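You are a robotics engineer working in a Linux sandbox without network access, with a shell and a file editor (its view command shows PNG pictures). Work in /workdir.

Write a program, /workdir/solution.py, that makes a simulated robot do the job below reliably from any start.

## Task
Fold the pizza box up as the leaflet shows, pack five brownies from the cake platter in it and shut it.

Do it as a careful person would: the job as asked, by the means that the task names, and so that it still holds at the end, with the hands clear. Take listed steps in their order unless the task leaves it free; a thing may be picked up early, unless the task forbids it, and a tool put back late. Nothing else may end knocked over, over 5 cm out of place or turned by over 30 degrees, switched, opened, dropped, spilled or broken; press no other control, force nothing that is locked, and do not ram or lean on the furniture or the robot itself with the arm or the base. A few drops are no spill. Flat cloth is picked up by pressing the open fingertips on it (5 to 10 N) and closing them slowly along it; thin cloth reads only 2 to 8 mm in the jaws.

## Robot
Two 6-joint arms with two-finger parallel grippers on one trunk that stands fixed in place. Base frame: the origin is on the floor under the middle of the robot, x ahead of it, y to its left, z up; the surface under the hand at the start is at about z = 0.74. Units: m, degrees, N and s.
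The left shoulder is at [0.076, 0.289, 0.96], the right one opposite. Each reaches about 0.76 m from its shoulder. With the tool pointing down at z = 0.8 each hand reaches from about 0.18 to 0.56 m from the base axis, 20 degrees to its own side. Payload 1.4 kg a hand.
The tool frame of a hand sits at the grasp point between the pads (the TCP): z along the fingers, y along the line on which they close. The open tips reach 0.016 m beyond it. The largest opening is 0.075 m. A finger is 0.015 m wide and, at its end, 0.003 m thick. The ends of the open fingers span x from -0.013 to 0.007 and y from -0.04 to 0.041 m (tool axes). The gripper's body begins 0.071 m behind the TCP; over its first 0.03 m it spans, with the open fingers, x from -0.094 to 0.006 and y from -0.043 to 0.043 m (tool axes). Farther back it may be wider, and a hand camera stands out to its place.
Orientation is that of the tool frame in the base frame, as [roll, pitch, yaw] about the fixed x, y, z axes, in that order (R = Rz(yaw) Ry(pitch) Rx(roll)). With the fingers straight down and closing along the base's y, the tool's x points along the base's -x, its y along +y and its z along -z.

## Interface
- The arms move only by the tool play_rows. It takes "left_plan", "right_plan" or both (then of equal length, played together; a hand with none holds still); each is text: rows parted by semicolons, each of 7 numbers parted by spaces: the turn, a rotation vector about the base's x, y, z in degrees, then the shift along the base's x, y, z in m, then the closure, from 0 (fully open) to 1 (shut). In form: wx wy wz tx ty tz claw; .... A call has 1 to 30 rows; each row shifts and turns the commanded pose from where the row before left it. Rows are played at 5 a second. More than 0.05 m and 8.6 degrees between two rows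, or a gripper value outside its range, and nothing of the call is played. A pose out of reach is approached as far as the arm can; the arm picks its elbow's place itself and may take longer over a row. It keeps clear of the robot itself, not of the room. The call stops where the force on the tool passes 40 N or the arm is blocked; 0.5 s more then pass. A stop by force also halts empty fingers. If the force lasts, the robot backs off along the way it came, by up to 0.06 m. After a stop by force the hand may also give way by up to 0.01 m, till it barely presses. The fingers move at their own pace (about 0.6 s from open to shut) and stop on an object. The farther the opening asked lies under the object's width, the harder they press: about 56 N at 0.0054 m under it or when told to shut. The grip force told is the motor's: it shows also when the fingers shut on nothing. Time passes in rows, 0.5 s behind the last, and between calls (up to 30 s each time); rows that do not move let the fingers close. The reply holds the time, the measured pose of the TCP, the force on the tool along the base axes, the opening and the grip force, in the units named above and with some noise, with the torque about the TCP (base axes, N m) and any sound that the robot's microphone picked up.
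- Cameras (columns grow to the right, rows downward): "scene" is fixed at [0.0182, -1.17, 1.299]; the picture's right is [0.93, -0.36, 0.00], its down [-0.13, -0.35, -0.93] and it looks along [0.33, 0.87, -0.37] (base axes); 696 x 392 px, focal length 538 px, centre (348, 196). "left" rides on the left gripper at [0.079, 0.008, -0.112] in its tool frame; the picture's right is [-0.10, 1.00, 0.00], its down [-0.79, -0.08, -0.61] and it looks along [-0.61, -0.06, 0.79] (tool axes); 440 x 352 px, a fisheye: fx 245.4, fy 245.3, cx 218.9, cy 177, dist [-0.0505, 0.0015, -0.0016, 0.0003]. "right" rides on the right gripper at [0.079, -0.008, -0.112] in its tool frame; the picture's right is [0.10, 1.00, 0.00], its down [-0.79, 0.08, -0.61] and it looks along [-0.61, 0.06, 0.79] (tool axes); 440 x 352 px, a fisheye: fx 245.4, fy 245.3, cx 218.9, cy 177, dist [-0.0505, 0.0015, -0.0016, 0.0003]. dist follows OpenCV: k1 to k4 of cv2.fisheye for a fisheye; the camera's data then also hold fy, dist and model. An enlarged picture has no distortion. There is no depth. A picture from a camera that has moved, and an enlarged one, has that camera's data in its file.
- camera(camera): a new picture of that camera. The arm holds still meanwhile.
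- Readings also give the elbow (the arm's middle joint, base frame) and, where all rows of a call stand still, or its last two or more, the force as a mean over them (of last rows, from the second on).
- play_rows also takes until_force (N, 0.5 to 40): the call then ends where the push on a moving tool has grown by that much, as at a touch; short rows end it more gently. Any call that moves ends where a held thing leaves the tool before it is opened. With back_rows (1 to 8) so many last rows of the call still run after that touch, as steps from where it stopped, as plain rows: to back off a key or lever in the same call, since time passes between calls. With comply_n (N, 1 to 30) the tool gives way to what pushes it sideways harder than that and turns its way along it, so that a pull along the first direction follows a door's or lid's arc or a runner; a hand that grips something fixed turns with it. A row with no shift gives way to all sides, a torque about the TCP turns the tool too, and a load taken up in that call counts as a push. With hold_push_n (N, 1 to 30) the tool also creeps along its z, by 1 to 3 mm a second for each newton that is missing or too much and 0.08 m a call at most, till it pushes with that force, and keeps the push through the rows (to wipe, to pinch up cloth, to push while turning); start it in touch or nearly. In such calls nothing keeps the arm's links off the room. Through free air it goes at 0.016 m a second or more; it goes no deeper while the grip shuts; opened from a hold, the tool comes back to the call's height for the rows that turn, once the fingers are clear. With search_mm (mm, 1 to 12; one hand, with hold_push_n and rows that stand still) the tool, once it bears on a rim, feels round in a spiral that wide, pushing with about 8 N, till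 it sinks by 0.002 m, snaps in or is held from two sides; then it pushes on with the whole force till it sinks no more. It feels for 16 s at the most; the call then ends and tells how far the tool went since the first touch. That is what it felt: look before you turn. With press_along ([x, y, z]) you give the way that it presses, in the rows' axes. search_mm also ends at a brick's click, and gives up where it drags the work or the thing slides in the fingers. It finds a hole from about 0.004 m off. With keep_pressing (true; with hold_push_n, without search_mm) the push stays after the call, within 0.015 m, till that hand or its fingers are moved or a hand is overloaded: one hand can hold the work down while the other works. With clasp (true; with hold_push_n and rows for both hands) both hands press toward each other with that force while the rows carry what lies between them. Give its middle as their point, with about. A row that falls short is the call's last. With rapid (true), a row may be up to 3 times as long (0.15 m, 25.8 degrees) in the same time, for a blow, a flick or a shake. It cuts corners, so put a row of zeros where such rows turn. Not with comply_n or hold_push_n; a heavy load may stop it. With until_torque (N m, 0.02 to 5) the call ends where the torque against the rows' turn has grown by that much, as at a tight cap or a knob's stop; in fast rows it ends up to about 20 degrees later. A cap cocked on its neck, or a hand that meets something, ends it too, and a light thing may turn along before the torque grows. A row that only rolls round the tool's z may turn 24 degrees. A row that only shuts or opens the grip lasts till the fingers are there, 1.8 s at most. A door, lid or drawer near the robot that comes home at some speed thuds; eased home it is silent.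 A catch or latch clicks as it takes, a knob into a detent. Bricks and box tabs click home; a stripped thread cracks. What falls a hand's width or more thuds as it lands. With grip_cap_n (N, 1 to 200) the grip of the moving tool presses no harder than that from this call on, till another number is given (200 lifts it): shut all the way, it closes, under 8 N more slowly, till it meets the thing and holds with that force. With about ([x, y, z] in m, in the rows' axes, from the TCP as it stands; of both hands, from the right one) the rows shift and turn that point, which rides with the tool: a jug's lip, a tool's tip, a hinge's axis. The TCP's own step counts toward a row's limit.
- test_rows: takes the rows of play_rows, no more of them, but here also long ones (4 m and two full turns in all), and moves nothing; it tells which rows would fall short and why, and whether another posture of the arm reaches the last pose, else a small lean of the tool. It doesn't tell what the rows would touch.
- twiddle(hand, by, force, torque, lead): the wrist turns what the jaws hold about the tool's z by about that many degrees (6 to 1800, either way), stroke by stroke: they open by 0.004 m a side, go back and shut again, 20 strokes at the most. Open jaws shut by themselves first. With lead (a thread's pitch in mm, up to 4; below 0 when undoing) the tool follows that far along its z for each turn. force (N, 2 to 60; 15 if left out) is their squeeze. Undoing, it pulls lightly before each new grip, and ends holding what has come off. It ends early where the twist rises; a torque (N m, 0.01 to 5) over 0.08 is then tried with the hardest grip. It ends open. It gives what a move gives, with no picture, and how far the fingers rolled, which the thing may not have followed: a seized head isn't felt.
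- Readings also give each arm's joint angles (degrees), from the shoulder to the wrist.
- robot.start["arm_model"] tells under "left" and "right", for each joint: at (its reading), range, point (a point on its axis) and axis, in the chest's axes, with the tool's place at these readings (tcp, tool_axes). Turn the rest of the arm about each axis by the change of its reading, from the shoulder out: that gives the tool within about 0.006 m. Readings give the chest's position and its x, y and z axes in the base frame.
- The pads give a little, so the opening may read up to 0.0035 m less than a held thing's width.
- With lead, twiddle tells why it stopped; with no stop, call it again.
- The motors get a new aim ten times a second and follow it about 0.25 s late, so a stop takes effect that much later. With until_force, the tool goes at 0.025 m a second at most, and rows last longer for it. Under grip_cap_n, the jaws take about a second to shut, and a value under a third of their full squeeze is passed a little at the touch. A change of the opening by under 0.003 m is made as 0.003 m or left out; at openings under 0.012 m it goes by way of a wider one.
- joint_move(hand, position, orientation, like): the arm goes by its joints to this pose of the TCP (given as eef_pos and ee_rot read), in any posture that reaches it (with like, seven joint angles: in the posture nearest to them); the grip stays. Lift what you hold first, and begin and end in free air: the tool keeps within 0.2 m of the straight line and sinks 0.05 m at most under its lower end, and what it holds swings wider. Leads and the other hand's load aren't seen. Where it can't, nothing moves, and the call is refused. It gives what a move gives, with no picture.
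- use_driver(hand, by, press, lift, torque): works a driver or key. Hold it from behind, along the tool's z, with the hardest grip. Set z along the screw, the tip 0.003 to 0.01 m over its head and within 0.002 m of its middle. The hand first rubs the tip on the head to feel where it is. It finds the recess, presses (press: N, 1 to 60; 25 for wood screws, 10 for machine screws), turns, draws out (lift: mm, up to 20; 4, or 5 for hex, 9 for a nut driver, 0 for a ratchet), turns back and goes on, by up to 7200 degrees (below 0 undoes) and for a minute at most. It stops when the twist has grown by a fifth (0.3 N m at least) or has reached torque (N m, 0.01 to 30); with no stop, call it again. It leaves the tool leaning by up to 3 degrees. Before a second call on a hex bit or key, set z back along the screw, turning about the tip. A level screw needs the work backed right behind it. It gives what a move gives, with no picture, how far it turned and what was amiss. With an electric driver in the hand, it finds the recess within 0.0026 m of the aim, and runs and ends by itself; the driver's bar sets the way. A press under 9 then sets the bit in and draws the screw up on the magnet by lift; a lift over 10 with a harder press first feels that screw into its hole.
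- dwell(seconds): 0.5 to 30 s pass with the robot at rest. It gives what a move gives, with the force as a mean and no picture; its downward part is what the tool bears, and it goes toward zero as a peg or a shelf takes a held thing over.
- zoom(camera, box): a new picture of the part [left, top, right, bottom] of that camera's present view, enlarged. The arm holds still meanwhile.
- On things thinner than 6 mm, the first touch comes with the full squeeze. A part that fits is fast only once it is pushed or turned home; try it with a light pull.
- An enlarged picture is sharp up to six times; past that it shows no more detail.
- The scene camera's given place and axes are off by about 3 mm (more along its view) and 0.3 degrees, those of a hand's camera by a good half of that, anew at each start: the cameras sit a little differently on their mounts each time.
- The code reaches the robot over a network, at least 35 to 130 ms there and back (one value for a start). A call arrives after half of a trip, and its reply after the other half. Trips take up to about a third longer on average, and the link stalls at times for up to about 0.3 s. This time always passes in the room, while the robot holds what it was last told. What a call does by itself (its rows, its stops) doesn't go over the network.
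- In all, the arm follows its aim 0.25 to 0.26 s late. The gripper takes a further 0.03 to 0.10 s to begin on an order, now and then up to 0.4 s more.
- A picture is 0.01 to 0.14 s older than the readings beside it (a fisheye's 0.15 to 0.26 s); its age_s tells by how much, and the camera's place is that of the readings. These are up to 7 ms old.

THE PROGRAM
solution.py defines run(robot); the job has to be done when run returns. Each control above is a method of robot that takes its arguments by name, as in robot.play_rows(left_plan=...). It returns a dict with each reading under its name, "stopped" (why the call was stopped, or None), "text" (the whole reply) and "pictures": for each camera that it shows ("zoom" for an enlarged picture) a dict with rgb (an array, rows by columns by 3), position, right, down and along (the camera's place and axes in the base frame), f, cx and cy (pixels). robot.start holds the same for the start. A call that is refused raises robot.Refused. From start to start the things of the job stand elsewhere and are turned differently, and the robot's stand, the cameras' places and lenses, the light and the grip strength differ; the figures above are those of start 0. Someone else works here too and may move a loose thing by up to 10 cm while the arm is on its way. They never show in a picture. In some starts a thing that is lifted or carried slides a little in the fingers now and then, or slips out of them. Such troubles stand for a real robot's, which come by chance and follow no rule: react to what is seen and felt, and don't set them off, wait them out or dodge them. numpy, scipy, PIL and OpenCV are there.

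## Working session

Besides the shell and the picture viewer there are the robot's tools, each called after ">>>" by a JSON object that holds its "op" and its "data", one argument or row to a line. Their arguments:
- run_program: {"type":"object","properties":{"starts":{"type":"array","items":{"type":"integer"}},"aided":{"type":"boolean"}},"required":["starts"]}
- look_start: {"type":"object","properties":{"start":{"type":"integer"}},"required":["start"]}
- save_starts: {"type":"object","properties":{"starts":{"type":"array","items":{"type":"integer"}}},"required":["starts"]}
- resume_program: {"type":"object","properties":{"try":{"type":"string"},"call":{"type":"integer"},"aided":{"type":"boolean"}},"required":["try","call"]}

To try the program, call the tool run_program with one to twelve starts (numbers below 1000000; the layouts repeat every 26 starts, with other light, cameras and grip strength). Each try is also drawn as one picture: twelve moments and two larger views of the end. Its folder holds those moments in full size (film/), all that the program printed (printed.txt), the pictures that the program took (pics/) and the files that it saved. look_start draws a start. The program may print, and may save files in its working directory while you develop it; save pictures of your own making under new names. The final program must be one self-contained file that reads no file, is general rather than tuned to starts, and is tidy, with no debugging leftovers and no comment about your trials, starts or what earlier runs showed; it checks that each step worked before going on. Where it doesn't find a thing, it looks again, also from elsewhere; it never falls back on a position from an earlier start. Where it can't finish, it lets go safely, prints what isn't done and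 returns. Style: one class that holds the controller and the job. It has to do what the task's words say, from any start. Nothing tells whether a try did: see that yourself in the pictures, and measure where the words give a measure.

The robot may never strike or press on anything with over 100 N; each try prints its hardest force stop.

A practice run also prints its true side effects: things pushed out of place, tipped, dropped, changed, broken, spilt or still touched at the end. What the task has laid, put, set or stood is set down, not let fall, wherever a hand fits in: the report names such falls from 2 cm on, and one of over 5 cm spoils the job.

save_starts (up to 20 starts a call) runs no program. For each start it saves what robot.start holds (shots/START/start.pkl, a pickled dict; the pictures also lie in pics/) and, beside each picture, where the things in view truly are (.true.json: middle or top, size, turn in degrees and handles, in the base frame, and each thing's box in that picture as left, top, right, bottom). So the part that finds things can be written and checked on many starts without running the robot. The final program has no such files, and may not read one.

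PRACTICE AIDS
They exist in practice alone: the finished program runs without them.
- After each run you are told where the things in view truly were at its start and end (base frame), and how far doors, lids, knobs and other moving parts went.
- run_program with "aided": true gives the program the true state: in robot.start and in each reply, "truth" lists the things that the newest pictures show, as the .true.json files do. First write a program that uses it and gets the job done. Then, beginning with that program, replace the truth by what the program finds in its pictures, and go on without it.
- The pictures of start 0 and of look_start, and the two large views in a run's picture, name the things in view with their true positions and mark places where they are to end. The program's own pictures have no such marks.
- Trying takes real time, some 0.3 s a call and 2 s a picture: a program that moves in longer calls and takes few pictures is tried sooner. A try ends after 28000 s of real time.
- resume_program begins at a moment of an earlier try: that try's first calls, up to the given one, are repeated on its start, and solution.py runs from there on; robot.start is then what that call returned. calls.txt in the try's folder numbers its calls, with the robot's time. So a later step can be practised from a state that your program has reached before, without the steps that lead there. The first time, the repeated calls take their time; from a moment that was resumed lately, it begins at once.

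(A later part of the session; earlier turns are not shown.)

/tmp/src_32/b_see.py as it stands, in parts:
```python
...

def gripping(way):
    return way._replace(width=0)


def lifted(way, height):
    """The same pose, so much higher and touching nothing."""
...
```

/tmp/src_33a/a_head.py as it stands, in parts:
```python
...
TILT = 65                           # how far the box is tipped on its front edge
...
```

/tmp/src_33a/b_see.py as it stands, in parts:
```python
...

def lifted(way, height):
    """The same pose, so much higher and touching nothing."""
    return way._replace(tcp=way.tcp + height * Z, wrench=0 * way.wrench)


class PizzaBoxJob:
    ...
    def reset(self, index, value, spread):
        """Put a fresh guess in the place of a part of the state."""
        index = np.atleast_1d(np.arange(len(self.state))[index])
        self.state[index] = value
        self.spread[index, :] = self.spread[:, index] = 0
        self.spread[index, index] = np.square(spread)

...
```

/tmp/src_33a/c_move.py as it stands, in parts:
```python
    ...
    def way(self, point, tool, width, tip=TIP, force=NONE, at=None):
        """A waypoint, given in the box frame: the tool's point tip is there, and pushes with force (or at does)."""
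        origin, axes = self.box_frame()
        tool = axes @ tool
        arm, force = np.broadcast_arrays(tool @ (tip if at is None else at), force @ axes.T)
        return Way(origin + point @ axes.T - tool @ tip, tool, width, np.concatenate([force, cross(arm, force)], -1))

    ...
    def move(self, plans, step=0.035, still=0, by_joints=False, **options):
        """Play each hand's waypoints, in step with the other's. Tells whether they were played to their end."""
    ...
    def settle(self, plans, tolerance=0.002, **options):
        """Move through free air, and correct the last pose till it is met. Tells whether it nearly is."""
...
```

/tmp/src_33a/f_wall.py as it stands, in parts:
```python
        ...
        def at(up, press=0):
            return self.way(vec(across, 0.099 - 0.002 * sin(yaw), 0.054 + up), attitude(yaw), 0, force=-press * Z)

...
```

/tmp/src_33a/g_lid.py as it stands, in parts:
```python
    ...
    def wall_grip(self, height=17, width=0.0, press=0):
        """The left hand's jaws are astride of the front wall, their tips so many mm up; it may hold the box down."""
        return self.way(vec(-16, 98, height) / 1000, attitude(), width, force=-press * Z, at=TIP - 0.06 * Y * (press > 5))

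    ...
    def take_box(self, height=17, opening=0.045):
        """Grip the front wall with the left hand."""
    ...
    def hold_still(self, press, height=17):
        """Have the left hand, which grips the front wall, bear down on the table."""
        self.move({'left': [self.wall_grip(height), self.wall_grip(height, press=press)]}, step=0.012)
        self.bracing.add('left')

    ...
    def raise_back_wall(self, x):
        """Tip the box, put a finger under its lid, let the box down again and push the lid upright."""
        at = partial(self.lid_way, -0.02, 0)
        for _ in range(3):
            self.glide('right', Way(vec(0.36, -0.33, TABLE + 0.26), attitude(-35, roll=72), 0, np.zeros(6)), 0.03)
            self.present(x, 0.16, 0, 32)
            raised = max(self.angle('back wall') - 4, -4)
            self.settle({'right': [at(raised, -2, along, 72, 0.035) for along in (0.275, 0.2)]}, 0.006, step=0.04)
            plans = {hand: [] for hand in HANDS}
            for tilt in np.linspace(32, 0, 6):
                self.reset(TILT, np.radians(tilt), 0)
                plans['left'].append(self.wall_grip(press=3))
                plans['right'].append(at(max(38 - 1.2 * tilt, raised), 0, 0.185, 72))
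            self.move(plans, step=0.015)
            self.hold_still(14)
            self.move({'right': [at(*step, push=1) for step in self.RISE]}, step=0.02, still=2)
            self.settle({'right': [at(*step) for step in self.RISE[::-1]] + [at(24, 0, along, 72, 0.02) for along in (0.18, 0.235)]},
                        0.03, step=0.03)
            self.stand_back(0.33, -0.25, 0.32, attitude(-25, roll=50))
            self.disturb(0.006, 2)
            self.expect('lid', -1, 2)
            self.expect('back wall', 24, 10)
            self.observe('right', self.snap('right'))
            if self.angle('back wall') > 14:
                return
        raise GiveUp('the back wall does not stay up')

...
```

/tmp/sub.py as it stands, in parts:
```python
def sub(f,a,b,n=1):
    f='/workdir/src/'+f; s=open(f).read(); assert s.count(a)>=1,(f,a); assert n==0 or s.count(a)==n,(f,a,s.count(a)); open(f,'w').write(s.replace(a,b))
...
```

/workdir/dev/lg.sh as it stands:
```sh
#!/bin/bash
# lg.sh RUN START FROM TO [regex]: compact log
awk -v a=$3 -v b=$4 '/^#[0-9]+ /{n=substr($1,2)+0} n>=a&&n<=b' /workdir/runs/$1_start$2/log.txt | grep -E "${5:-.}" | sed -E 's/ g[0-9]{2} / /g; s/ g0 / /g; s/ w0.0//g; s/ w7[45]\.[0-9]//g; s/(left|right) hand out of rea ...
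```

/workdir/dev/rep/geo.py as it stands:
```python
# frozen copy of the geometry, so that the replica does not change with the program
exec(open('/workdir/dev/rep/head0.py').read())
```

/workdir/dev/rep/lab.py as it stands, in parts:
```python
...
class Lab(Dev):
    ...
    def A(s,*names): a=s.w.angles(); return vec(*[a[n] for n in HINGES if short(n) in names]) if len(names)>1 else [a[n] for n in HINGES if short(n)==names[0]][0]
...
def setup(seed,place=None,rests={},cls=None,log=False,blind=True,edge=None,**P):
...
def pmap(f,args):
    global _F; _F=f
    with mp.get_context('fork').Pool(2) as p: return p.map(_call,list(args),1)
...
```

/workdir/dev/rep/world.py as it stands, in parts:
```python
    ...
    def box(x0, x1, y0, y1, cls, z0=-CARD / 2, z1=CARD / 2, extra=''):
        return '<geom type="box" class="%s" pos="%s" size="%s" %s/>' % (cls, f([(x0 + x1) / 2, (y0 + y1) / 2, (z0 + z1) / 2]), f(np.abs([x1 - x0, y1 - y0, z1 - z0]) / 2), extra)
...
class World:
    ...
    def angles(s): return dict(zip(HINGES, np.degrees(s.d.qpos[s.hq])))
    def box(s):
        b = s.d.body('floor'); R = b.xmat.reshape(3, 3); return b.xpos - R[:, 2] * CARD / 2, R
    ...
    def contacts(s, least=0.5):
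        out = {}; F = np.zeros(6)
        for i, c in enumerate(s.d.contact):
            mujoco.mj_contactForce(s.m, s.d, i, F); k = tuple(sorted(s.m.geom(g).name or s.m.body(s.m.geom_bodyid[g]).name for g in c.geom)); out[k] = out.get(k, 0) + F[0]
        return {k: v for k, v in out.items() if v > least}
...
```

```bash
cd /workdir; cat > /tmp/p8.py <<'E'
exec(open('/tmp/sub.py').read())
sub('b_see.py','''def lifted(way, height):''','''def gripping(way):
    return way._replace(width=0)


def lifted(way, height):''')
E
python3 /tmp/p8.py; sed -n 1,80p dev/rep/lab.py; W=220 dev/lg.sh 102 30 205 262 | cut -c1-230; grep -n "crease\|yield\|YIELD" dev/rep/*.py | head -30
```

```text
# stage experiments in the replica, with an oracle in place of the pictures
import sys,os,time,io; os.environ['OMP_NUM_THREADS']=os.environ['OPENBLAS_NUM_THREADS']='1'
sys.path[:0]=['/workdir/dev/rep','/tmp']
import world, job, multiprocessing as mp
from job import *
cv2.setNumThreads(1); os.makedirs('/tmp/rep/x',exist_ok=True); os.chdir('/tmp/rep/x')
class Lab(Dev):
    NOISE=1.0; ANGLE=2.0
    def keep(s): pass
    def learn_fingertips(s,*a): pass
    def snap(s,hand): s.reading={**s.reading,**s.robot.camera(camera=hand)}; return s.reading['pictures'][hand]
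    def observe(s,hand,picture):
        if not s.w.blind: return super().observe(hand,picture)
        w,r=s.w,s.rng; o,R=w.box(); p=w.place(); tilt=np.arcsin(-R[2,1]); s.reset(TILT,tilt if s.state[TILT] else 0,0.01*(s.state[TILT]>0))
        o=o+R@(0.103*Y)-turn(Z,p[2])@(0.103*Y)
        s.reset(BOX,vec(*o[:2],np.radians(p[2]))+(s.bias+r.normal(size=3)*.6)*vec(.0012,.0012,.006)*s.NOISE,[.001,.001,.005])
        for h,a in w.angles().items():
            if s.doubt(h)>1 or abs(a-s.angle(h))>5: s.expect(h,a+r.normal()*s.ANGLE*(abs(a)>3),2)
        s.sighted.add(hand); s.say(s.head(),'SEE'); return True
    def jump(s,hand,way):
        q=s.motor_angles(hand,way)[0]; s.w.put_hand(hand,*forward(s.root[hand],q)[:2],way.width); s.w.advance(.1); s.reading=s.w.reply(); s.rebase(hand,way.width,True)
    def shot(s,text=''):
        if s.views is None: return
        im=np.concatenate([s.w.view(**v) for v in s.views],0); a=s.w.angles()
        for k,t in enumerate(('%.1f %s'%(s.w.t,text),' '.join('%s%.0f'%(n,s.A(n)) for n in s.show))): cv2.putText(im,t,(2,11+12*k),0,.38,(255,255,0),1)
        s.frames.append(im)
    def film(s,every,views,show):
        s.views,s.show=views,show; s.next=0
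        def hook(w):
            if every and w.t>=s.next: s.next=w.t+every; s.shot()
        s.w.hook=hook
    def save(s,cols=5,name='/tmp/a.png',pick=slice(None)):
        F=s.frames[pick]; F=F+[0*F[0]]*(-len(F)%cols); cv2.imwrite(name,np.concatenate([np.concatenate(F[i:i+cols],1) for i in range(0,len(F),cols)],0)[...,::-1])
    def A(s,*names): a=s.w.angles(); return vec(*[a[n] for n in HINGES if short(n) in names]) if len(names)>1 else [a[n] for n in HINGES if short(n)==names[0]][0]
    def peak(s,name):
        i=[short(n) for n in HINGES].index(name); v=np.degrees(s.w.peak[i]); s.w.peak[i]=-9; return v
def setup(seed,place=None,rests={},cls=None,log=False,blind=True,edge=None,**P):
    w=world.World(seed,blind=blind,**P); rests={[n for n in HINGES if short(n)==k][0]:v for k,v in rests.items()}
    if edge is not None:
        dx=edge-(w.m.geom('platter').pos[0]-.035)
        for g in ('table','platter'): w.m.geom(g).pos[0]+=dx
        for i in range(5): w.d.qpos[w.m.jnt_qposadr[w.m.body('b%d'%i).jntadr[0]]]+=dx
        w.m.bvh_aabb[w.m.body_bvhadr[0]:][:w.m.body_bvhnum[0],3]+=abs(dx)
    j=(cls or Lab)(w); j.w=w; j.rng=r=np.random.default_rng(seed+77); j.bias=r.normal(size=3); j.frames=[]; j.views=None
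    j.out=sys.stdout if log is True else open(log or '/dev/null','w')
    for h in HANDS:
        j.reset(ARM[h],w.err[h]+np.r_[np.zeros(12),r.normal(size=3)*.001*j.NOISE,np.zeros(6)],ARM_SPREAD*.1); j.jump(h,Way(vec(.3,.45*SIDE[h],.98),attitude(),OPEN,np.zeros(6)))
    if place is not None or rests: w.set_box(w.place() if place is None else vec(*place),rests); w.advance(.6)
    j.platter_edge=w.m.geom('platter').pos[0]-.036; j.table_edge=j.platter_edge-.35
    j.loose=[vec(*w.d.body('b%d'%i).xpos[:2],0,.9) for i in range(5)]
    b=w.blind; w.blind=True; j.observe('left',None); j.observe('right',None); w.blind=b; w.peak[:]=0; j.reading=w.reply(); return j
def _call(a):
    try: return _F(*a) if isinstance(a,tuple) else _F(a)
    except GiveUp as e: return 'GIVEUP %s'%e
def pmap(f,args):
    global _F; _F=f
    with mp.get_context('fork').Pool(2) as p: return p.map(_call,list(args),1)
def tips(j,h):
    p,R=j.w.tool(h); o,B=j.w.box(); w=j.w.d.qpos[j.w.fq[h]]
    return [((p+R@vec(-.001,k*(w[i]+.001),.016)-o)@B*1e3) for i,k in enumerate((1,-1))]
def con(j,least=.5,skip=('table',)):
    nm=lambda n:short(n) if n in HINGES else n.replace('left','L').replace('right','R')
    return ' '.join('%s/%s:%.0f'%(nm(a),nm(b),v) for (a,b),v in j.w.contacts(least).items() if not(('table' in (a,b) or 'platter' in (a,b)) and not(a[:4] in('left','righ') or b[:4] in('left','righ'))))
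def sweep(f,ranges,n,seed0=0,fmt='%5.2f',bins=4):
    """f(seed, params) -> score(s). Prints the mean score in each quarter of each parameter's range."""
    r=np.random.default_rng(seed0+5); K=[{k:(v[r.integers(len(v))] if isinstance(v,list) else r.uniform(*v)) for k,v in ranges.items()} for _ in range(n)]
    t=time.time(); R=pmap(f,[(seed0+i,k) for i,k in enumerate(K)]); ok=[i for i,x in enumerate(R) if not isinstance(x,str)]; S=np.array([R[i] for i in ok],float).reshape(len(ok),-1); K=[K[i] for i in ok]
    print('n',len(ok),'of',n,'mean',*[fmt%v for v in S.mean(0)],'%.0fs'%(time.time()-t)); pickle.dump((K,S,ok),open('/tmp/sweep.pkl','wb'))
    for k,v in ranges.items():
        b=np.array([v.index(x[k]) if isinstance(v,list) else int((x[k]-v[0])/(v[1]-v[0])*bins) for x in K]); m=len(v) if isinstance(v,list) else bins
        print('%-8s %-18s'%(k,str(v).replace(' ','')),' | '.join(' '.join(fmt%S[b==i,c].mean() for i in range(m) if (b==i).any()) for c in range(S.shape[1])),flush=True)
    return K,S
def vary(seed):
    r=np.random.default_rng(seed+999); return dict(imp=r.choice([.995,.998,.999]),impratio=r.choice([3,10,30]),density=r.uniform(.5,.85))
def marg(cond=lambda k,s,i:True,fmt='%5.2f',bins=4):
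    K,S,ok=pickle.load(open('/tmp/sweep.pkl','rb')); I=[n for n in range(len(K)) if cond(K[n],S[n],ok[n])]; K=[K[n] for n in I]; S=S[I]; print('n',len(I),'mean',*[fmt%v for v in S.mean(0)])
    for k in K[0]:
        v=[x[k] for x in K]; u=sorted(set(v),key=str if isinstance(v[0],str) else None); b=np.array([u.index(x) for x in v]) if len(u)<8 else np.argsort(np.argsort(v))*bins//len(v)
        print('%-8s %-18s'%(k,str(u).replace(' ','') if len(u)<8 else '%.3g..%.3g'%(u[0],u[-1])),' | '.join(' '.join(fmt%S[b==i,c].mean() for i in range(b.max()+1)) for c in range(S.shape[1])))
def section(j,text='',y0=30,y1=200,z1=125,k=1.15):
#206 recover B372,2,2.0 IW=130 WT=8 FW=88 |r -17,-79,2 F1,1,21 
#207 stroke IW=140 FW=90 WT=9 |l -51,74,18 w28.1 g2 F0,0,2 
#207 stroke |l -51,74,18 w28.1 g2 F0,0,2 
#208 roll B373,2,2.0 IW=136 WT=23 |l -51,82,18 w20.6 F-0,-2,-2 
#209 roll IW=128 WT=46 |l -51,92,16 w11.3 F-1,-1,-3 
MARK roll #209 nS=90 nBE=96 nFE=90 FW=91 WT=46 IW=128 fBE=97 fS=81 fFE=90
#210 lock B374,3,2.0 WT=41 nS=91 |l -49,90,28 w13.9 g4 F-5,1,0 
#211 lock |l -49,91,29 w12.7 F-2,-0,8 
#212 thrust WT=47 IW=124 |l -51,93,27 w12.3 g8 F-2,1,28 
#214 recover B373,3,2.0 WT=52 |r -18,-79,2 F-1,-1,22 
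#214 thrust |l -50,93,28 w10.4 F1,1,2 
#215 thrust WT=53 IW=122 |l -51,95,27 w10.4 F3,-2,30 
#217 recover B373,3,1.0 WT=60 IW=119 |r -19,-78,2 F-0,-0,23 
#217 thrust |l -49,95,28 w8.5 F1,0,3 
#218 thrust |l -51,97,27 w8.5 F3,-3,28 
#220 recover B372,4,1.0 |r -19,-77,2 F1,1,23 
#220 thrust |l -49,96,28 w8.5 F1,-0,2 
#221 thrust WT=69 IW=104 |l -52,93,27 w17.4 F0,1,30 
#223 recover B370,6,0.0 WT=59 FW=89 |r -20,-77,2 F1,-1,23 
#223 thrust |l -51,91,31 w17.6 g1 F2,-0,4 
#225 recover WT=73 IW=92 |r -21,-77,2 F1,0,21 
#225 lock |l -51,91,30 w17.4 F2,1,7 
#226 lock WT=69 IW=111 FW=90 |l -51,99,29 w9.0 F1,-1,8 
#227 thrust WT=72 IW=108 |l -54,101,27 w9.1 F2,-1,30 
#229 recover B370,7,0.0 WT=82 IW=98 |r -22,-78,2 F-0,1,24 
#229 thrust |l -50,99,28 w9.2 F2,-0,3 
#230 thrust WT=90 IW=91 |l -52,94,28 w18.8 F2,2,28 
#232 recover |r -23,-78,2 F0,-1,24 
#232 thrust |l -53,96,30 w18.8 F1,1,3 
#234 seat_wall |l -57,95,28 w18.6 F-1,2,34 
#235 seat_wall |l -48,85,34 w26.7 F1,-0,-1 
#236 fold_fron |l -49,84,90 w26.7 F0,-1,-0 
MARK stage5 #236 nS=90 nBE=96 nFE=90 FW=90 WT=89 IW=90 fBE=97 fS=81 fFE=90
#237 let_go |r -25,-79,95 F1,-0,-2 
PLAN arrange s12 - r far back ear 168 0
#238 park fS=90 |l -69,459,217 w73.6 F-0,-0,-1 
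#239 arrange |r 69,-121,103 F-1,-1,-1 
#240 arrange SEE r ok 0.97 184 est 367,-3,-0.7 FW~93(90)±1 WT~90(89)±2 IW~90(90)±2 fS~90(90)±1 fFE~88(90)±2 fBE~99(97)±4 nS~90(90)±2 nFE~90(90)±2 nBE~100(96)±6
#241 brace |l -16,54,24 F0,0,1 
#242 brace |l -17,55,4 F0,-0,23 
#243 brace SEE r ok 0.94 144 est 367,-2,-0.8 FW~93(90)±2 WT~90(89)±3 IW~90(90)±3 fS~90(90)±1 fFE~88(90)±2 fBE~99(97)±4 nS~90(90)±3 nFE~90(90)±3 nBE~100(96)±7
#244 fold_ear |r 70,-119,63 F1,0,0 
#245 fold_ear |r 70,-119,66 F2,0,-0 
#247 crease fBE=172 |r 68,-59,28 F-3,-2,1 
#248 fold_ear fBE=103 |r 56,-114,100 F-0,-0,-0 
#249 fold_ear SEE r ok 1.00 141 est 366,-2,-0.7 FW~93(90)±2 WT~90(89)±3 IW~90(90)±3 fS~90(90)±1 fFE~88(90)±3 fBE~102(103)±3 nS~90(90)±3 nFE~90(90)±3 nBE~95(96)±5
PLAN arrange s12 - r near back ear 168 0
#250 arrange |r -73,-120,104 F1,1,-0 
#251 arrange SEE r ok 0.96 196 est 367,-1,-0.8 FW~91(90)±1 WT~90(89)±3 IW~90(90)±3 fS~91(90)±1 fFE~87(90)±3 fBE~102(103)±3 nS~88(90)±1 nFE~86(90)±2 nBE~97(96)±3
#252 fold_ear |r -72,-117,65 F-1,0,0 
#254 crease nBE=172 WT=89 |r -83,-55,25 F2,0,-0 
#255 fold_ear nBE=103 |r -53,-114,104 F-1,1,-1 
#256 fold_ear SEE r ok 0.95 203 est 368,-3,-1.0 FW~91(89)±1 WT~90(89)±4 IW~90(90)±4 fS~93(90)±1 fFE~87(90)±3 fBE~102(103)±4 nS~88(90)±1 nFE~85(90)±2 nBE~102(103)±3
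#257 let_go |l -22,57,102 F1,-1,-1 
#258 park |r -61,-449,218 F-1,1,-1 
#259 take_box |l -16,101,100 w44.9 F1,1,-0 
#260 take_box SEE l ok 0.97 216 est 368,-1,-1.3 FW~90(89)±1 WT~90(89)±4 IW~90(90)±4 fS~90(90)±1 fFE~87(90)±1 fBE~103(103)±3 nS~89(90)±1 nFE~84(90)±3 nBE~103(103)±4
#261 take_box |l -16,99,67 w44.9 F-1,0,1 
#262 take_box |l -15,98,18 w44.9 F1,0,0 
```

```bash
cd /workdir; W=240 dev/lg.sh 102 30 263 290; echo; W=240 dev/lg.sh 102 47 225 262 | grep -E "raise_back|present|hold_still" | head -14; grep -n "plast\|yiel\|15\b" dev/rep/world.py | head -20
```

```text
#263 take_box B369,8,0.0 IW=92 |l -16,98,16 w9.0 F1,-1,1 
#264 raise_bac |r 9,-318,254 F0,0,0 
#265 present B356,188,1.0 tilt30 IW=93 WT=88 |l -17,99,24 w9.0 F-1,-1,-0 
#266 present B356,187,1.0 tilt30 |l -16,97,24 w9.0 F-0,0,-0 
#267 hold_stil B355,184,1.0 tilt31 |l -16,99,15 w9.0 F-0,-1,1 
#268 raise_bac L=-2 |r -20,-350,-59 F-0,-0,1 
#269 raise_bac B356,171,2.0 tilt1 L=14 |l -16,101,15 w9.0 F-0,1,0 |r -19,-292,145 F-0,-1,0 
#270 hold_stil |l -16,101,16 w9.0 F0,-1,14 
#271 raise_bac B356,172,2.0 L=94 |r -19,-61,183 F-0,-1,-0 
#272 raise_bac L=37 |r -19,-373,97 F-1,1,0 
#273 stand_bac |r -18,-399,313 F-1,1,-1 
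#274 raise_bac SEE r ok 0.92 120 est 349,157,0.4 FW~91(90)±2 WT~89(88)±4 IW~90(93)±4 BW~40(-0)±2 L~-1(37)±2 fS~91(90)±2 fFE~87(90)±2 fBE~103(103)±3 nS~89(90)±2 nFE~84(90)±3 nBE~103(103)±4
#275 present B356,312,-21.0 tilt13 |l -16,98,25 w9.0 F-1,-1,-1 
#276 hold_stil |l -14,99,15 w9.0 F0,0,1 
#277 peer |r 161,-303,215 F-0,0,-0 OOR 4 0.01
#278 peer |r 158,-301,215 F-2,-1,-0 OOR 4 0.005
#279 peer SEE r ok 0.75 224 est 357,303,-21.9 FW~92(90)±2 WT~88(87)±4 IW~91(94)±5 BW~40(-0)±2 L~-1(37)±2 fS~89(90)±1 fFE~87(90)±3 fBE~103(103)±4 nS~91(90)±2 nFE~82(90)±3 nBE~103(103)±5
#280 twist |r 125,-261,135 w65.9 F1,-0,1 
#281 twist |r 122,-259,125 w65.9 F-1,-1,-1 
#282 twist |r 124,-259,130 w65.9 F-1,-2,-1 
#283 twist |r 124,-265,124 w2.5 F1,-3,-0 
#285 crease B357,312,-20.0 tilt13 IW=95 WT=86 FL=-21 fW=163 L=25 |r 68,-293,92 w2.2 F1,-2,1 
#286 twist B356,313,-21.0 tilt13 FL=-9 fW=96 L=31 |r 86,-259,165 w25.1 F1,1,2 ight hand out of reach, approached as far as the arm can: row 16 (row 16: joint 4 at its end (1 is at the shoulder); short by 0.018 m and 0.0 degrees)
#287 stand_bac B356,312,-21.0 tilt13 |r 81,-430,183 F0,1,2 
#288 present B356,265,-9.0 tilt12 |l -14,100,25 w9.0 F1,2,-1 
#289 hold_stil B355,261,-9.0 tilt13 |l -15,98,15 w9.0 F-0,1,4 
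#290 peer |r -150,-263,257 F1,-1,-0 

#232 present B377,308,-22.0 tilt14 IW=96 WT=85 |l -17,101,22 w9.0 F-1,-1,-1 
#233 present B374,307,-22.0 tilt14 |l -18,98,23 w9.0 F-0,1,-1 
#243 present B373,259,-9.0 tilt12 |l -19,99,23 w9.0 F-0,0,-1 
#244 present B374,258,-9.0 tilt12 |l -18,97,24 w9.0 F-0,1,-1 
#254 present B371,147,9.0 tilt6 |l -19,100,24 w9.0 F1,-0,-1 
#255 present B372,143,9.0 tilt6 |l -19,96,25 w9.0 F-0,1,-2 
7:          impratio=10, arm_fric=1.15, err=1.0, arm=4e-5, ear=1.3, side=1.4, noslip=0, cham=0.0, hard=0.02, soft=0.33, r0=30, fw=0.97, slot=(0.0905, 0.0968))
28:            g = box(-.0964, .0964, -.1015, s0, 'card') + box(-.0964, .0964, s1, .1015, 'card') + ''.join(box(a, b, s0, s1, 'card') for a, b in ((-.0964, -.074), (-.033, .033), (.074, .0964)))
33:        if p.parent is None: head = '<body name="floor" pos="0.4 0 0.7415"><freejoint name="box"/>'
47:        body = (box(-.094, .006, -.043, .043, 'hull', -.104, -.071) + box(-.08, -.008, -.036, .036, 'hull', -.2, -.104) + box(.0, .097, -.012, .012, 'stick', -.15, -.118))
59:<default><geom %s/><default class="card"><geom density="%g" friction="%g" contype="1" conaffinity="15" priority="0" rgba="0.85 0.7 0.5 1"/></default>
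64:<default class="cake"><geom friction="0.8" priority="3" contype="8" conaffinity="15" solref="0.02 1" solimp="0.85 0.9 0.001" rgba="0.55 0.33 0.25 1"/></default></default>
75:        for k, sp in (('moment', .15), ('keep', .03), ('mu_table', .1), ('mu_pad', .08)): P[k] *= 1 + sp * rng.uniform(-1, 1)
79:        s.m = m = mujoco.MjModel.from_xml_string(build(P, {h: s.root[h] + s.err[h][12:15] for h in HANDS}, brownies)); s.d = d = mujoco.MjData(m)
124:        th, k = s.d.qpos[s.hq], s.P['keep']; e0 = np.radians(15); e = e0 + np.abs(s.rest) * (1 - k) / k
136:                if w is not None and abs(w - s.wgoal[h]) > .0015: s.wgoal[h] = w if abs(w - s.wgoal[h]) > .003 or w in (0, OPEN) else s.wgoal[h] + .003 * np.sign(w - s.wgoal[h])
138:                a = s.act[h][-1] + 1; w = 2 * d.qpos[s.fq[h][0]]; v = 0.0028 if s.cap[h] > 50 else 0.0015 if s.cap[h] >= 8 else 0.0008
139:                s.wnow[h] = min(max(s.wnow[h] + min(max((s.wgoal[h] if s.wgoal[h] > 1e-4 or w > .005 else -.0003) - s.wnow[h], -v), 0.0028), w - 0.0056), w + 0.0056); d.ctrl[a] = s.wnow[h] / 2; m.actuator_forcerange[a, 0] = -2 * s.cap[h] * (1.15 if s.cap[h] < 18 else 1)
253:            o, R = s.tool(h); e = s.err[h]; out['rgb'] = cv2.GaussianBlur(s.render(o + R @ (p + e[15:18]), s.rays(h) @ (R @ spin(e[18:21]) @ A).T, (352, 440)), (0, 0), .7)
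```

```bash
cd /workdir; for d in runs/102_start* runs/101_start* runs/098_start*; do echo -n "${d:5}: "; grep -E "^#[0-9]+ .*raise_bac" $d/log.txt | sed -n 2,5p | sed -E 's/\|.*//; s/^#[0-9]+ t[0-9]+ raise_bac[a-z_]*(:[0-9]+)?//; s/B[-0-9,.]+//' | tr '\n' '|' ; echo; done; sed -n 120,132p dev/rep/world.py
```

```text
102_start30:  L=-2 |  tilt1 L=14 |  L=94 | L=37 |
102_start42:  L=-2 |  tilt3 L=13 |  tilt1 L=18 |  L=3 |
102_start45:  L=-2 |  tilt2 L=13 |  tilt1  |  L=-1 |
102_start47:  L=-2 |  tilt3 L=13 |  tilt1 L=17 |  L=2 |
102_start48:  L=-2 |  tilt4 L=13 |  tilt2 L=16 |  L=1 |
102_start50:  L=-2 |  tilt3 FW=90 L=13 |  tilt2 L=17 |  L=2 |
102_start88:  L=-2 |  tilt3 FW=90 L=13 |  tilt1 L=16 |  L=1 |
102_start91:  L=-2 |  tilt4 FW=90 L=13 |  tilt2 L=19 |  FW=90 L=4 |
102_start93:  L=-2 |  tilt3 L=13 |  L=18 | L=3 |
102_start95:  L=-2 |  tilt3 L=13 |  tilt1 L=16 |  L=1 |
102_start96:  L=-2 |  tilt4 L=13 |  tilt2 L=18 |  L=3 |
102_start98:  L=-2 |  tilt3 FW=90 L=13 |  tilt1 L=17 |  L=2 |
101_start64:  L=-2 |  tilt3 FL=1 L=13 |  tilt1 L=16 |  L=1 |
101_start77:  L=-2 |  tilt3 L=13 |  tilt2 L=18 |  L=3 |
101_start79:  L=-2 |  tilt4 L=13 |  tilt2 L=15 |  L=-0 |
101_start88:  L=-2 |  tilt2 L=13 |  L=16 | L=1 |
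101_start91:  L=-2 |  tilt3 FW=90 L=13 |  tilt1 L=17 |  L=2 |
101_start92:  L=-2 |  tilt4 L=13 |  tilt2 L=14 |  L=-1 |
101_start93:  L=-2 |  tilt4 L=13 |  tilt2 L=18 |  L=3 |
101_start94:   tilt33 L=-2 |  tilt4 L=13 |  tilt2 L=17 |  IW=95 WT=85 L=2 |
101_start95:  L=-2 |  tilt3 L=13 |  L=18 | L=3 |
101_start96:  L=-2 |  tilt4 L=13 |  tilt2 L=18 |  L=2 |
101_start97:  L=-2 |  tilt3 L=13 |  tilt1 L=15 |  L=-1 |
101_start98:  L=-2 |  tilt5 FW=90 FL=1 L=38 |  tilt29 BW=-6 L=66 nBE=12 |  tilt8 FL=14 L=12 |
098_start61:  L=-2 |  tilt3 L=13 |  tilt1 L=15 |  L=0 |
098_start64:   tilt32 L=-2 |  |  tilt4 L=13 |  tilt1 IW=95 WT=85 L=15 |
098_start77:   tilt32 L=-2 |  tilt4 FL=1 L=13 |  tilt2 L=18 |  L=3 |
098_start80:  L=-2 |  tilt2 L=13 |  L=16 | L=1 |
098_start82:  L=-2 |  tilt2 L=13 | L=17 |  L=2 |
098_start84:  L=-2 |  tilt3 L=13 |  tilt1 L=14 |  L=-1 |
098_start85:  L=-2 |  tilt3 FW=90 L=13 |  tilt1 L=17 |  FW=90 L=2 |
098_start86:   tilt32 L=-2 |  tilt3 L=13 |  tilt1 L=15 |  IW=96 L=0 |
098_start87:   tilt32 L=-2 |  tilt3 L=13 |  tilt1 L=15 |  IW=94 L=0 |
098_start88:  L=-2 |  tilt4 L=13 |  tilt1 L=17 |  L=2 |
098_start89:   tilt31 L=-2 |  tilt3 L=13 |  L=16 | L=1 |
098_start90:  L=-2 |  tilt3 FL=1 L=14 |  tilt1 L=16 |  L=2 |
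            mujoco.mj_contactForce(s.m, s.d, i, F); k = tuple(sorted(s.m.geom(g).name or s.m.body(s.m.geom_bodyid[g]).name for g in c.geom)); out[k] = out.get(k, 0) + F[0]
        return {k: v for k, v in out.items() if v > least}
    # ---- dynamics
    def hinges(s):
        th, k = s.d.qpos[s.hq], s.P['keep']; e0 = np.radians(15); e = e0 + np.abs(s.rest) * (1 - k) / k
        over = th - s.rest; ex = np.sign(over) * np.maximum(np.abs(over) - e, 0)
        s.rest += 0.02 / 4 * np.maximum(0.6 * th - s.rest, 0) * (over > 0.75 * e) * (th > 0.3)
        s.rest += ex * np.where(ex * s.rest >= 0, k, 1); e = e0 + np.abs(s.rest) * (1 - k) / k; s.peak = np.maximum(s.peak, th)
        M = s.M * (0.85 + s.P["hard"] * ((np.abs(s.rest) + e) / 1.57 - .6)) * (1 - s.P['soft'] * (1 - np.exp(-np.degrees(np.abs(s.rest)) / s.P['r0'])))
        s.m.jnt_stiffness[s.hj] = M / e; s.m.qpos_spring[s.hq] = s.rest; s.m.dof_frictionloss[s.hv] = s.P['band'] * M
    def advance(s, T):
        m, d = s.m, s.d; n = round(0.02 / s.P['dt'])
        for _ in range(round(T / 0.02)):
```

```bash
cd /workdir; cat > /tmp/p9.py <<'E'
exec(open('/tmp/sub.py').read())
sub('g_lid.py','''            for tilt in np.linspace(32, 0, 6):
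                self.reset(TILT, np.radians(tilt), 0)
                plans['left'].append(self.wall_grip(press=3))
                plans['right'].append(at(max(38 - 1.2 * tilt, raised), 0, 0.185, 72))
            self.move(plans, step=0.015)
            self.hold_still(14)
            self.move({'right': [at(*step, push=1) for step in self.RISE]}, step=0.02, still=2)
            self.settle({'right': [at(*step) for step in self.RISE[::-1]] + [at(24, 0, along, 72, 0.02) for along in (0.18, 0.235)]},
''','''            for tilt, *step in ((32, 2, 1, 0.18), (30, 9, 6, 0.14), (28, 15, 9, 0.105), (19, 24, 10, 0.105), (9, 34, 10, 0.105), (0, 44, 10, 0.105)):
                self.reset(TILT, np.radians(tilt), 0)
                plans['left'].append(self.wall_grip(press=3))
                plans['right'].append(at(max(step[0], raised), *step[1:], 72))
            self.move(plans, step=0.015)
            self.hold_still(14)
            self.move({'right': [at(wall, bent, 0.105, lean, push=1.5) for wall, bent, lean in ((62, 10, 70), (80, 10, 68), (92, 16, 64))]},
                      step=0.02, still=2)
            self.settle({'right': [at(*step) for step in self.RISE[-2::-1]] + [at(24, 0, along, 72, 0.02) for along in (0.18, 0.235)]},
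''')
sub('g_lid.py','''        """Tip the box, put a finger under its lid, let the box down again and push the lid upright."""''','''        """Tip the box, put a finger under its lid, let the box down again and push the lid upright.
        The finger pushes near the back wall, so that the wall's crease gives way and not the lid's."""''')
E
cat > /tmp/l9.py <<'E'
exec(open('/workdir/dev/rep/lab.py').read())
def g(seed):
    j=setup(seed,(.37,0,0),dict(fS=(92,91),nS=(92,91),fFE=(85,90),nFE=(85,90),fBE=(103,103),nBE=(103,103),FW=(90,90),WT=(90,90),IW=(90,90)),log='/tmp/rep/l%d.txt'%seed)
    out=[]; rec=[]; cs={}
    def hook(w):
        a=w.angles(); rec.append((a['back wall'],a['lid'],a['flap']))
        for k,v in w.contacts(.5).items():
            if 'right' in k[0]+k[1]: cs[k]=max(cs.get(k,0),round(v,1))
    j.take_box(); j.w.hook=hook
    try: j.raise_back_wall((.34,.355,.37)[seed%3])
    except GiveUp as e: out.append(str(e))
    R=np.array(rec); k=R[:,0].argmax(); pre=R[:k][R[:k,0]<80]
    return '%s BWmax %.0f Lmax %.0f Lpre %.1f FLmax %.0f rest BW %.0f L %.0f  %s'%(out,R[:,0].max(),R[:,1].max(),pre[:,1].max(),R[:,2].max(),j.A('BW'),j.A('L'),cs)
for r in pmap(g,range(6)): print(r)
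E
dev/mk.sh /tmp/e.py; time python3 /tmp/l9.py; python3 /tmp/p9.py; dev/mk.sh /tmp/e.py; python3 /tmp/l9.py; grep -h "OOR\|out of reach" /tmp/rep/l[0-5].txt | cut -c1-200 | head
```

```text
[] BWmax 91 Lmax 18 Lpre 13.3 FLmax 0 rest BW 32 L 1  {('flap', 'rightf1'): np.float64(0.5), ('lid', 'rightf1'): np.float64(2.3)}
[] BWmax 91 Lmax 21 Lpre 13.7 FLmax 0 rest BW 33 L 3  {('lid', 'rightf1'): np.float64(2.6)}
[] BWmax 91 Lmax 20 Lpre 13.7 FLmax 0 rest BW 29 L 1  {('lid', 'rightf1'): np.float64(2.8)}
[] BWmax 91 Lmax 19 Lpre 13.9 FLmax 0 rest BW 27 L 0  {('lid', 'rightf1'): np.float64(2.4)}
[] BWmax 91 Lmax 20 Lpre 13.4 FLmax 0 rest BW 35 L 2  {('flap', 'rightf1'): np.float64(0.5), ('lid', 'rightf1'): np.float64(3.1)}
[] BWmax 91 Lmax 21 Lpre 13.2 FLmax 0 rest BW 34 L 2  {('flap', 'rightf1'): np.float64(0.5), ('lid', 'rightf1'): np.float64(2.3)}
[] BWmax 91 Lmax 17 Lpre 11.1 FLmax 0 rest BW 31 L -0  {('lid', 'rightf1'): np.float64(3.4)}
[] BWmax 91 Lmax 20 Lpre 11.2 FLmax 0 rest BW 33 L 2  {('flap', 'rightf1'): np.float64(0.6), ('lid', 'rightf1'): np.float64(3.7), ('flap', 'right'): np.float64(9.5)}
[] BWmax 91 Lmax 17 Lpre 11.5 FLmax 0 rest BW 28 L -2  {('lid', 'rightf1'): np.float64(3.6), ('flap', 'right'): np.float64(15.1), ('flap', 'rightf1'): np.float64(0.5)}
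[] BWmax 91 Lmax 17 Lpre 11.5 FLmax 0 rest BW 27 L -3  {('lid', 'rightf1'): np.float64(3.3), ('flap', 'right'): np.float64(11.8), ('flap', 'rightf1'): np.float64(0.7)}
[] BWmax 91 Lmax 19 Lpre 11.0 FLmax 0 rest BW 34 L 1  {('lid', 'rightf1'): np.float64(4.2)}
[] BWmax 91 Lmax 19 Lpre 11.1 FLmax 0 rest BW 34 L 1  {('flap', 'rightf1'): np.float64(0.5), ('lid', 'rightf1'): np.float64(4.1), ('flap', 'right'): np.float64(12.6)}
#14 t30 raise_bac:1599 B344,161,0.3 BW=33 L=1 |r -18,-306,95 w0.0 g42 F-1,-1,0  right hand out of reach, approached as far as the arm can: row 13 (row 13: it would meet the robot; short by 0.024 m and
real	0m11.670s
user	0m20.799s
sys	0m0.155s
```

```bash
cd /workdir; cat > /tmp/l9.py <<'E'
exec(open('/workdir/dev/rep/lab.py').read())
def g(seed):
    j=setup(seed,(.37,0,0),dict(fS=(92,91),nS=(92,91),fFE=(85,90),nFE=(85,90),fBE=(103,103),nBE=(103,103),FW=(90,90),WT=(90,90),IW=(90,90)),log='/tmp/rep/l%d.txt'%seed)
    out=[]; rec=[]; cs={}; hits=[]
    def hook(w):
        a=w.angles(); rec.append((a['back wall'],a['lid'],a['flap']))
        for k,v in w.contacts(.5).items():
            if 'right' in k[0]+k[1]: cs['/'.join(k)]=max(cs.get('/'.join(k),0),round(float(v),1))
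            if 'right' in k: hits.append((round(w.t,1),round(np.degrees(np.arcsin(-w.box()[1][2,1]))),round(a['back wall']),round(a['lid'])))
    j.take_box(); j.w.hook=hook
    try: j.raise_back_wall((.34,.355,.37)[seed%3])
    except GiveUp as e: out.append(str(e))
    R=np.array(rec); k=R[:,0].argmax(); pre=R[:k][R[:k,0]<80]
    return '%s BWmax %.0f Lmax %.0f Lpre %.1f L@%s FLmax %.0f rest BW %.0f L %.0f  %s %s'%(out,R[:,0].max(),R[:,1].max(),pre[:,1].max(),[round(pre[np.argmax(pre[:,0]>b),1],1).item() for b in (10,16,22,30,45)],R[:,2].max(),j.A('BW'),j.A('L'),cs,hits[:1]+hits[-1:])
for r in pmap(g,range(6)): print(r)
E
python3 /tmp/l9.py
```

```text
[] BWmax 91 Lmax 17 Lpre 11.1 L@[7.3, 10.8, 11.0, 11.0, 8.6] FLmax 0 rest BW 31 L -0  {'lid/rightf1': 3.4} []
[] BWmax 91 Lmax 20 Lpre 11.2 L@[7.7, 11.0, 11.2, 11.1, 8.8] FLmax 0 rest BW 33 L 2  {'flap/rightf1': 0.6, 'lid/rightf1': 3.7, 'flap/right': 9.5} [(19.6, 33, 5, 5), (19.6, 32, 6, 6)]
[] BWmax 91 Lmax 17 Lpre 11.5 L@[7.9, 11.2, 11.5, 11.3, 8.3] FLmax 0 rest BW 28 L -2  {'lid/rightf1': 3.6, 'flap/right': 15.1, 'flap/rightf1': 0.5} [(19.6, 32, 5, 5), (19.7, 31, 7, 7)]
[] BWmax 91 Lmax 17 Lpre 11.5 L@[7.9, 11.2, 11.4, 11.4, 8.9] FLmax 0 rest BW 27 L -3  {'lid/rightf1': 3.3, 'flap/right': 11.8, 'flap/rightf1': 0.7} [(20.2, 30, 7, 7), (20.2, 30, 8, 7)]
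[] BWmax 91 Lmax 19 Lpre 11.0 L@[6.9, 10.5, 10.8, 10.9, 8.5] FLmax 0 rest BW 34 L 1  {'lid/rightf1': 4.2} []
[] BWmax 91 Lmax 19 Lpre 11.1 L@[7.2, 10.9, 11.1, 11.0, 9.0] FLmax 0 rest BW 34 L 1  {'flap/rightf1': 0.5, 'lid/rightf1': 4.1, 'flap/right': 12.6} [(22.0, 33, 4, 4), (22.3, 32, 6, 6)]
```

```bash
cd /workdir; python3 - <<'E'
exec(open('/tmp/sub.py').read())
sub('g_lid.py','((32, 2, 1, 0.18), (30, 9, 6, 0.14), (28, 15, 9, 0.105), (19, 24, 10, 0.105), (9, 34, 10, 0.105), (0, 44, 10, 0.105))',
 '((32, 2, 1, 0.185), (31, 12, 10, 0.165), (30, 16, 11, 0.105), (20, 26, 10, 0.105), (10, 36, 10, 0.105), (0, 46, 10, 0.105))')
E
dev/mk.sh /tmp/e.py; sed -i 's/range(6)/range(12)/' /tmp/l9.py; python3 /tmp/l9.py;  grep -h "out of reach" /tmp/rep/l[0-9].txt | cut -c1-250 | head -5
```

```text
[] BWmax 91 Lmax 17 Lpre 11.3 L@[8.4, 11.2, 11.3, 11.3, 8.7] FLmax 0 rest BW 31 L -0  {'lid/rightf1': 4.0} []
[] BWmax 91 Lmax 20 Lpre 11.5 L@[8.6, 11.4, 11.5, 11.2, 8.0] FLmax 0 rest BW 32 L 1  {'lid/rightf1': 4.6} []
[] BWmax 91 Lmax 17 Lpre 11.3 L@[8.7, 11.1, 11.2, 11.2, 9.1] FLmax 0 rest BW 29 L -1  {'lid/rightf1': 4.2} []
[] BWmax 91 Lmax 16 Lpre 11.8 L@[8.8, 11.7, 11.6, 11.4, 8.7] FLmax 0 rest BW 26 L -3  {'flap/rightf1': 0.6, 'lid/rightf1': 3.2} []
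[] BWmax 91 Lmax 19 Lpre 11.2 L@[8.3, 11.1, 11.2, 11.0, 8.3] FLmax 0 rest BW 34 L 1  {'lid/rightf1': 4.7} []
[] BWmax 91 Lmax 19 Lpre 11.1 L@[8.4, 10.7, 11.1, 11.0, 8.4] FLmax 0 rest BW 34 L 1  {'lid/rightf1': 4.3} []
['the front wall cannot be gripped'] BWmax -1 Lmax 12 Lpre 12.5 L@[0.9, 0.9, 0.9, 0.9, 0.9] FLmax 0 rest BW -1 L 1  {} []
[] BWmax 91 Lmax 17 Lpre 11.5 L@[8.6, 11.4, 11.5, 11.1, 8.5] FLmax 0 rest BW 33 L -2  {'lid/rightf1': 4.0} []
['the front wall cannot be gripped'] BWmax -1 Lmax 13 Lpre 12.8 L@[0.9, 0.9, 0.9, 0.9, 0.9] FLmax 0 rest BW -1 L 1  {} []
[] BWmax 91 Lmax 17 Lpre 11.3 L@[8.6, 10.9, 11.3, 11.2, 8.4] FLmax 0 rest BW 33 L -2  {'flap/rightf1': 0.6, 'lid/rightf1': 4.8} []
[] BWmax 91 Lmax 19 Lpre 11.1 L@[8.4, 10.7, 11.1, 11.1, 8.3] FLmax 0 rest BW 33 L 1  {'lid/rightf1': 5.0} []
[] BWmax 91 Lmax 20 Lpre 11.3 L@[8.6, 11.2, 11.3, 11.1, 8.6] FLmax 0 rest BW 28 L 1  {'lid/rightf1': 4.0} []
#14 t30 raise_bac:1599 B344,161,0.4 BW=33 L=1 |r -18,-306,95 w0.0 g42 F-1,-1,0  right hand out of reach, approached as far as the arm can: row 13 (row 13: it would meet the robot; short by 0.024 m and 0.0 degrees)
```

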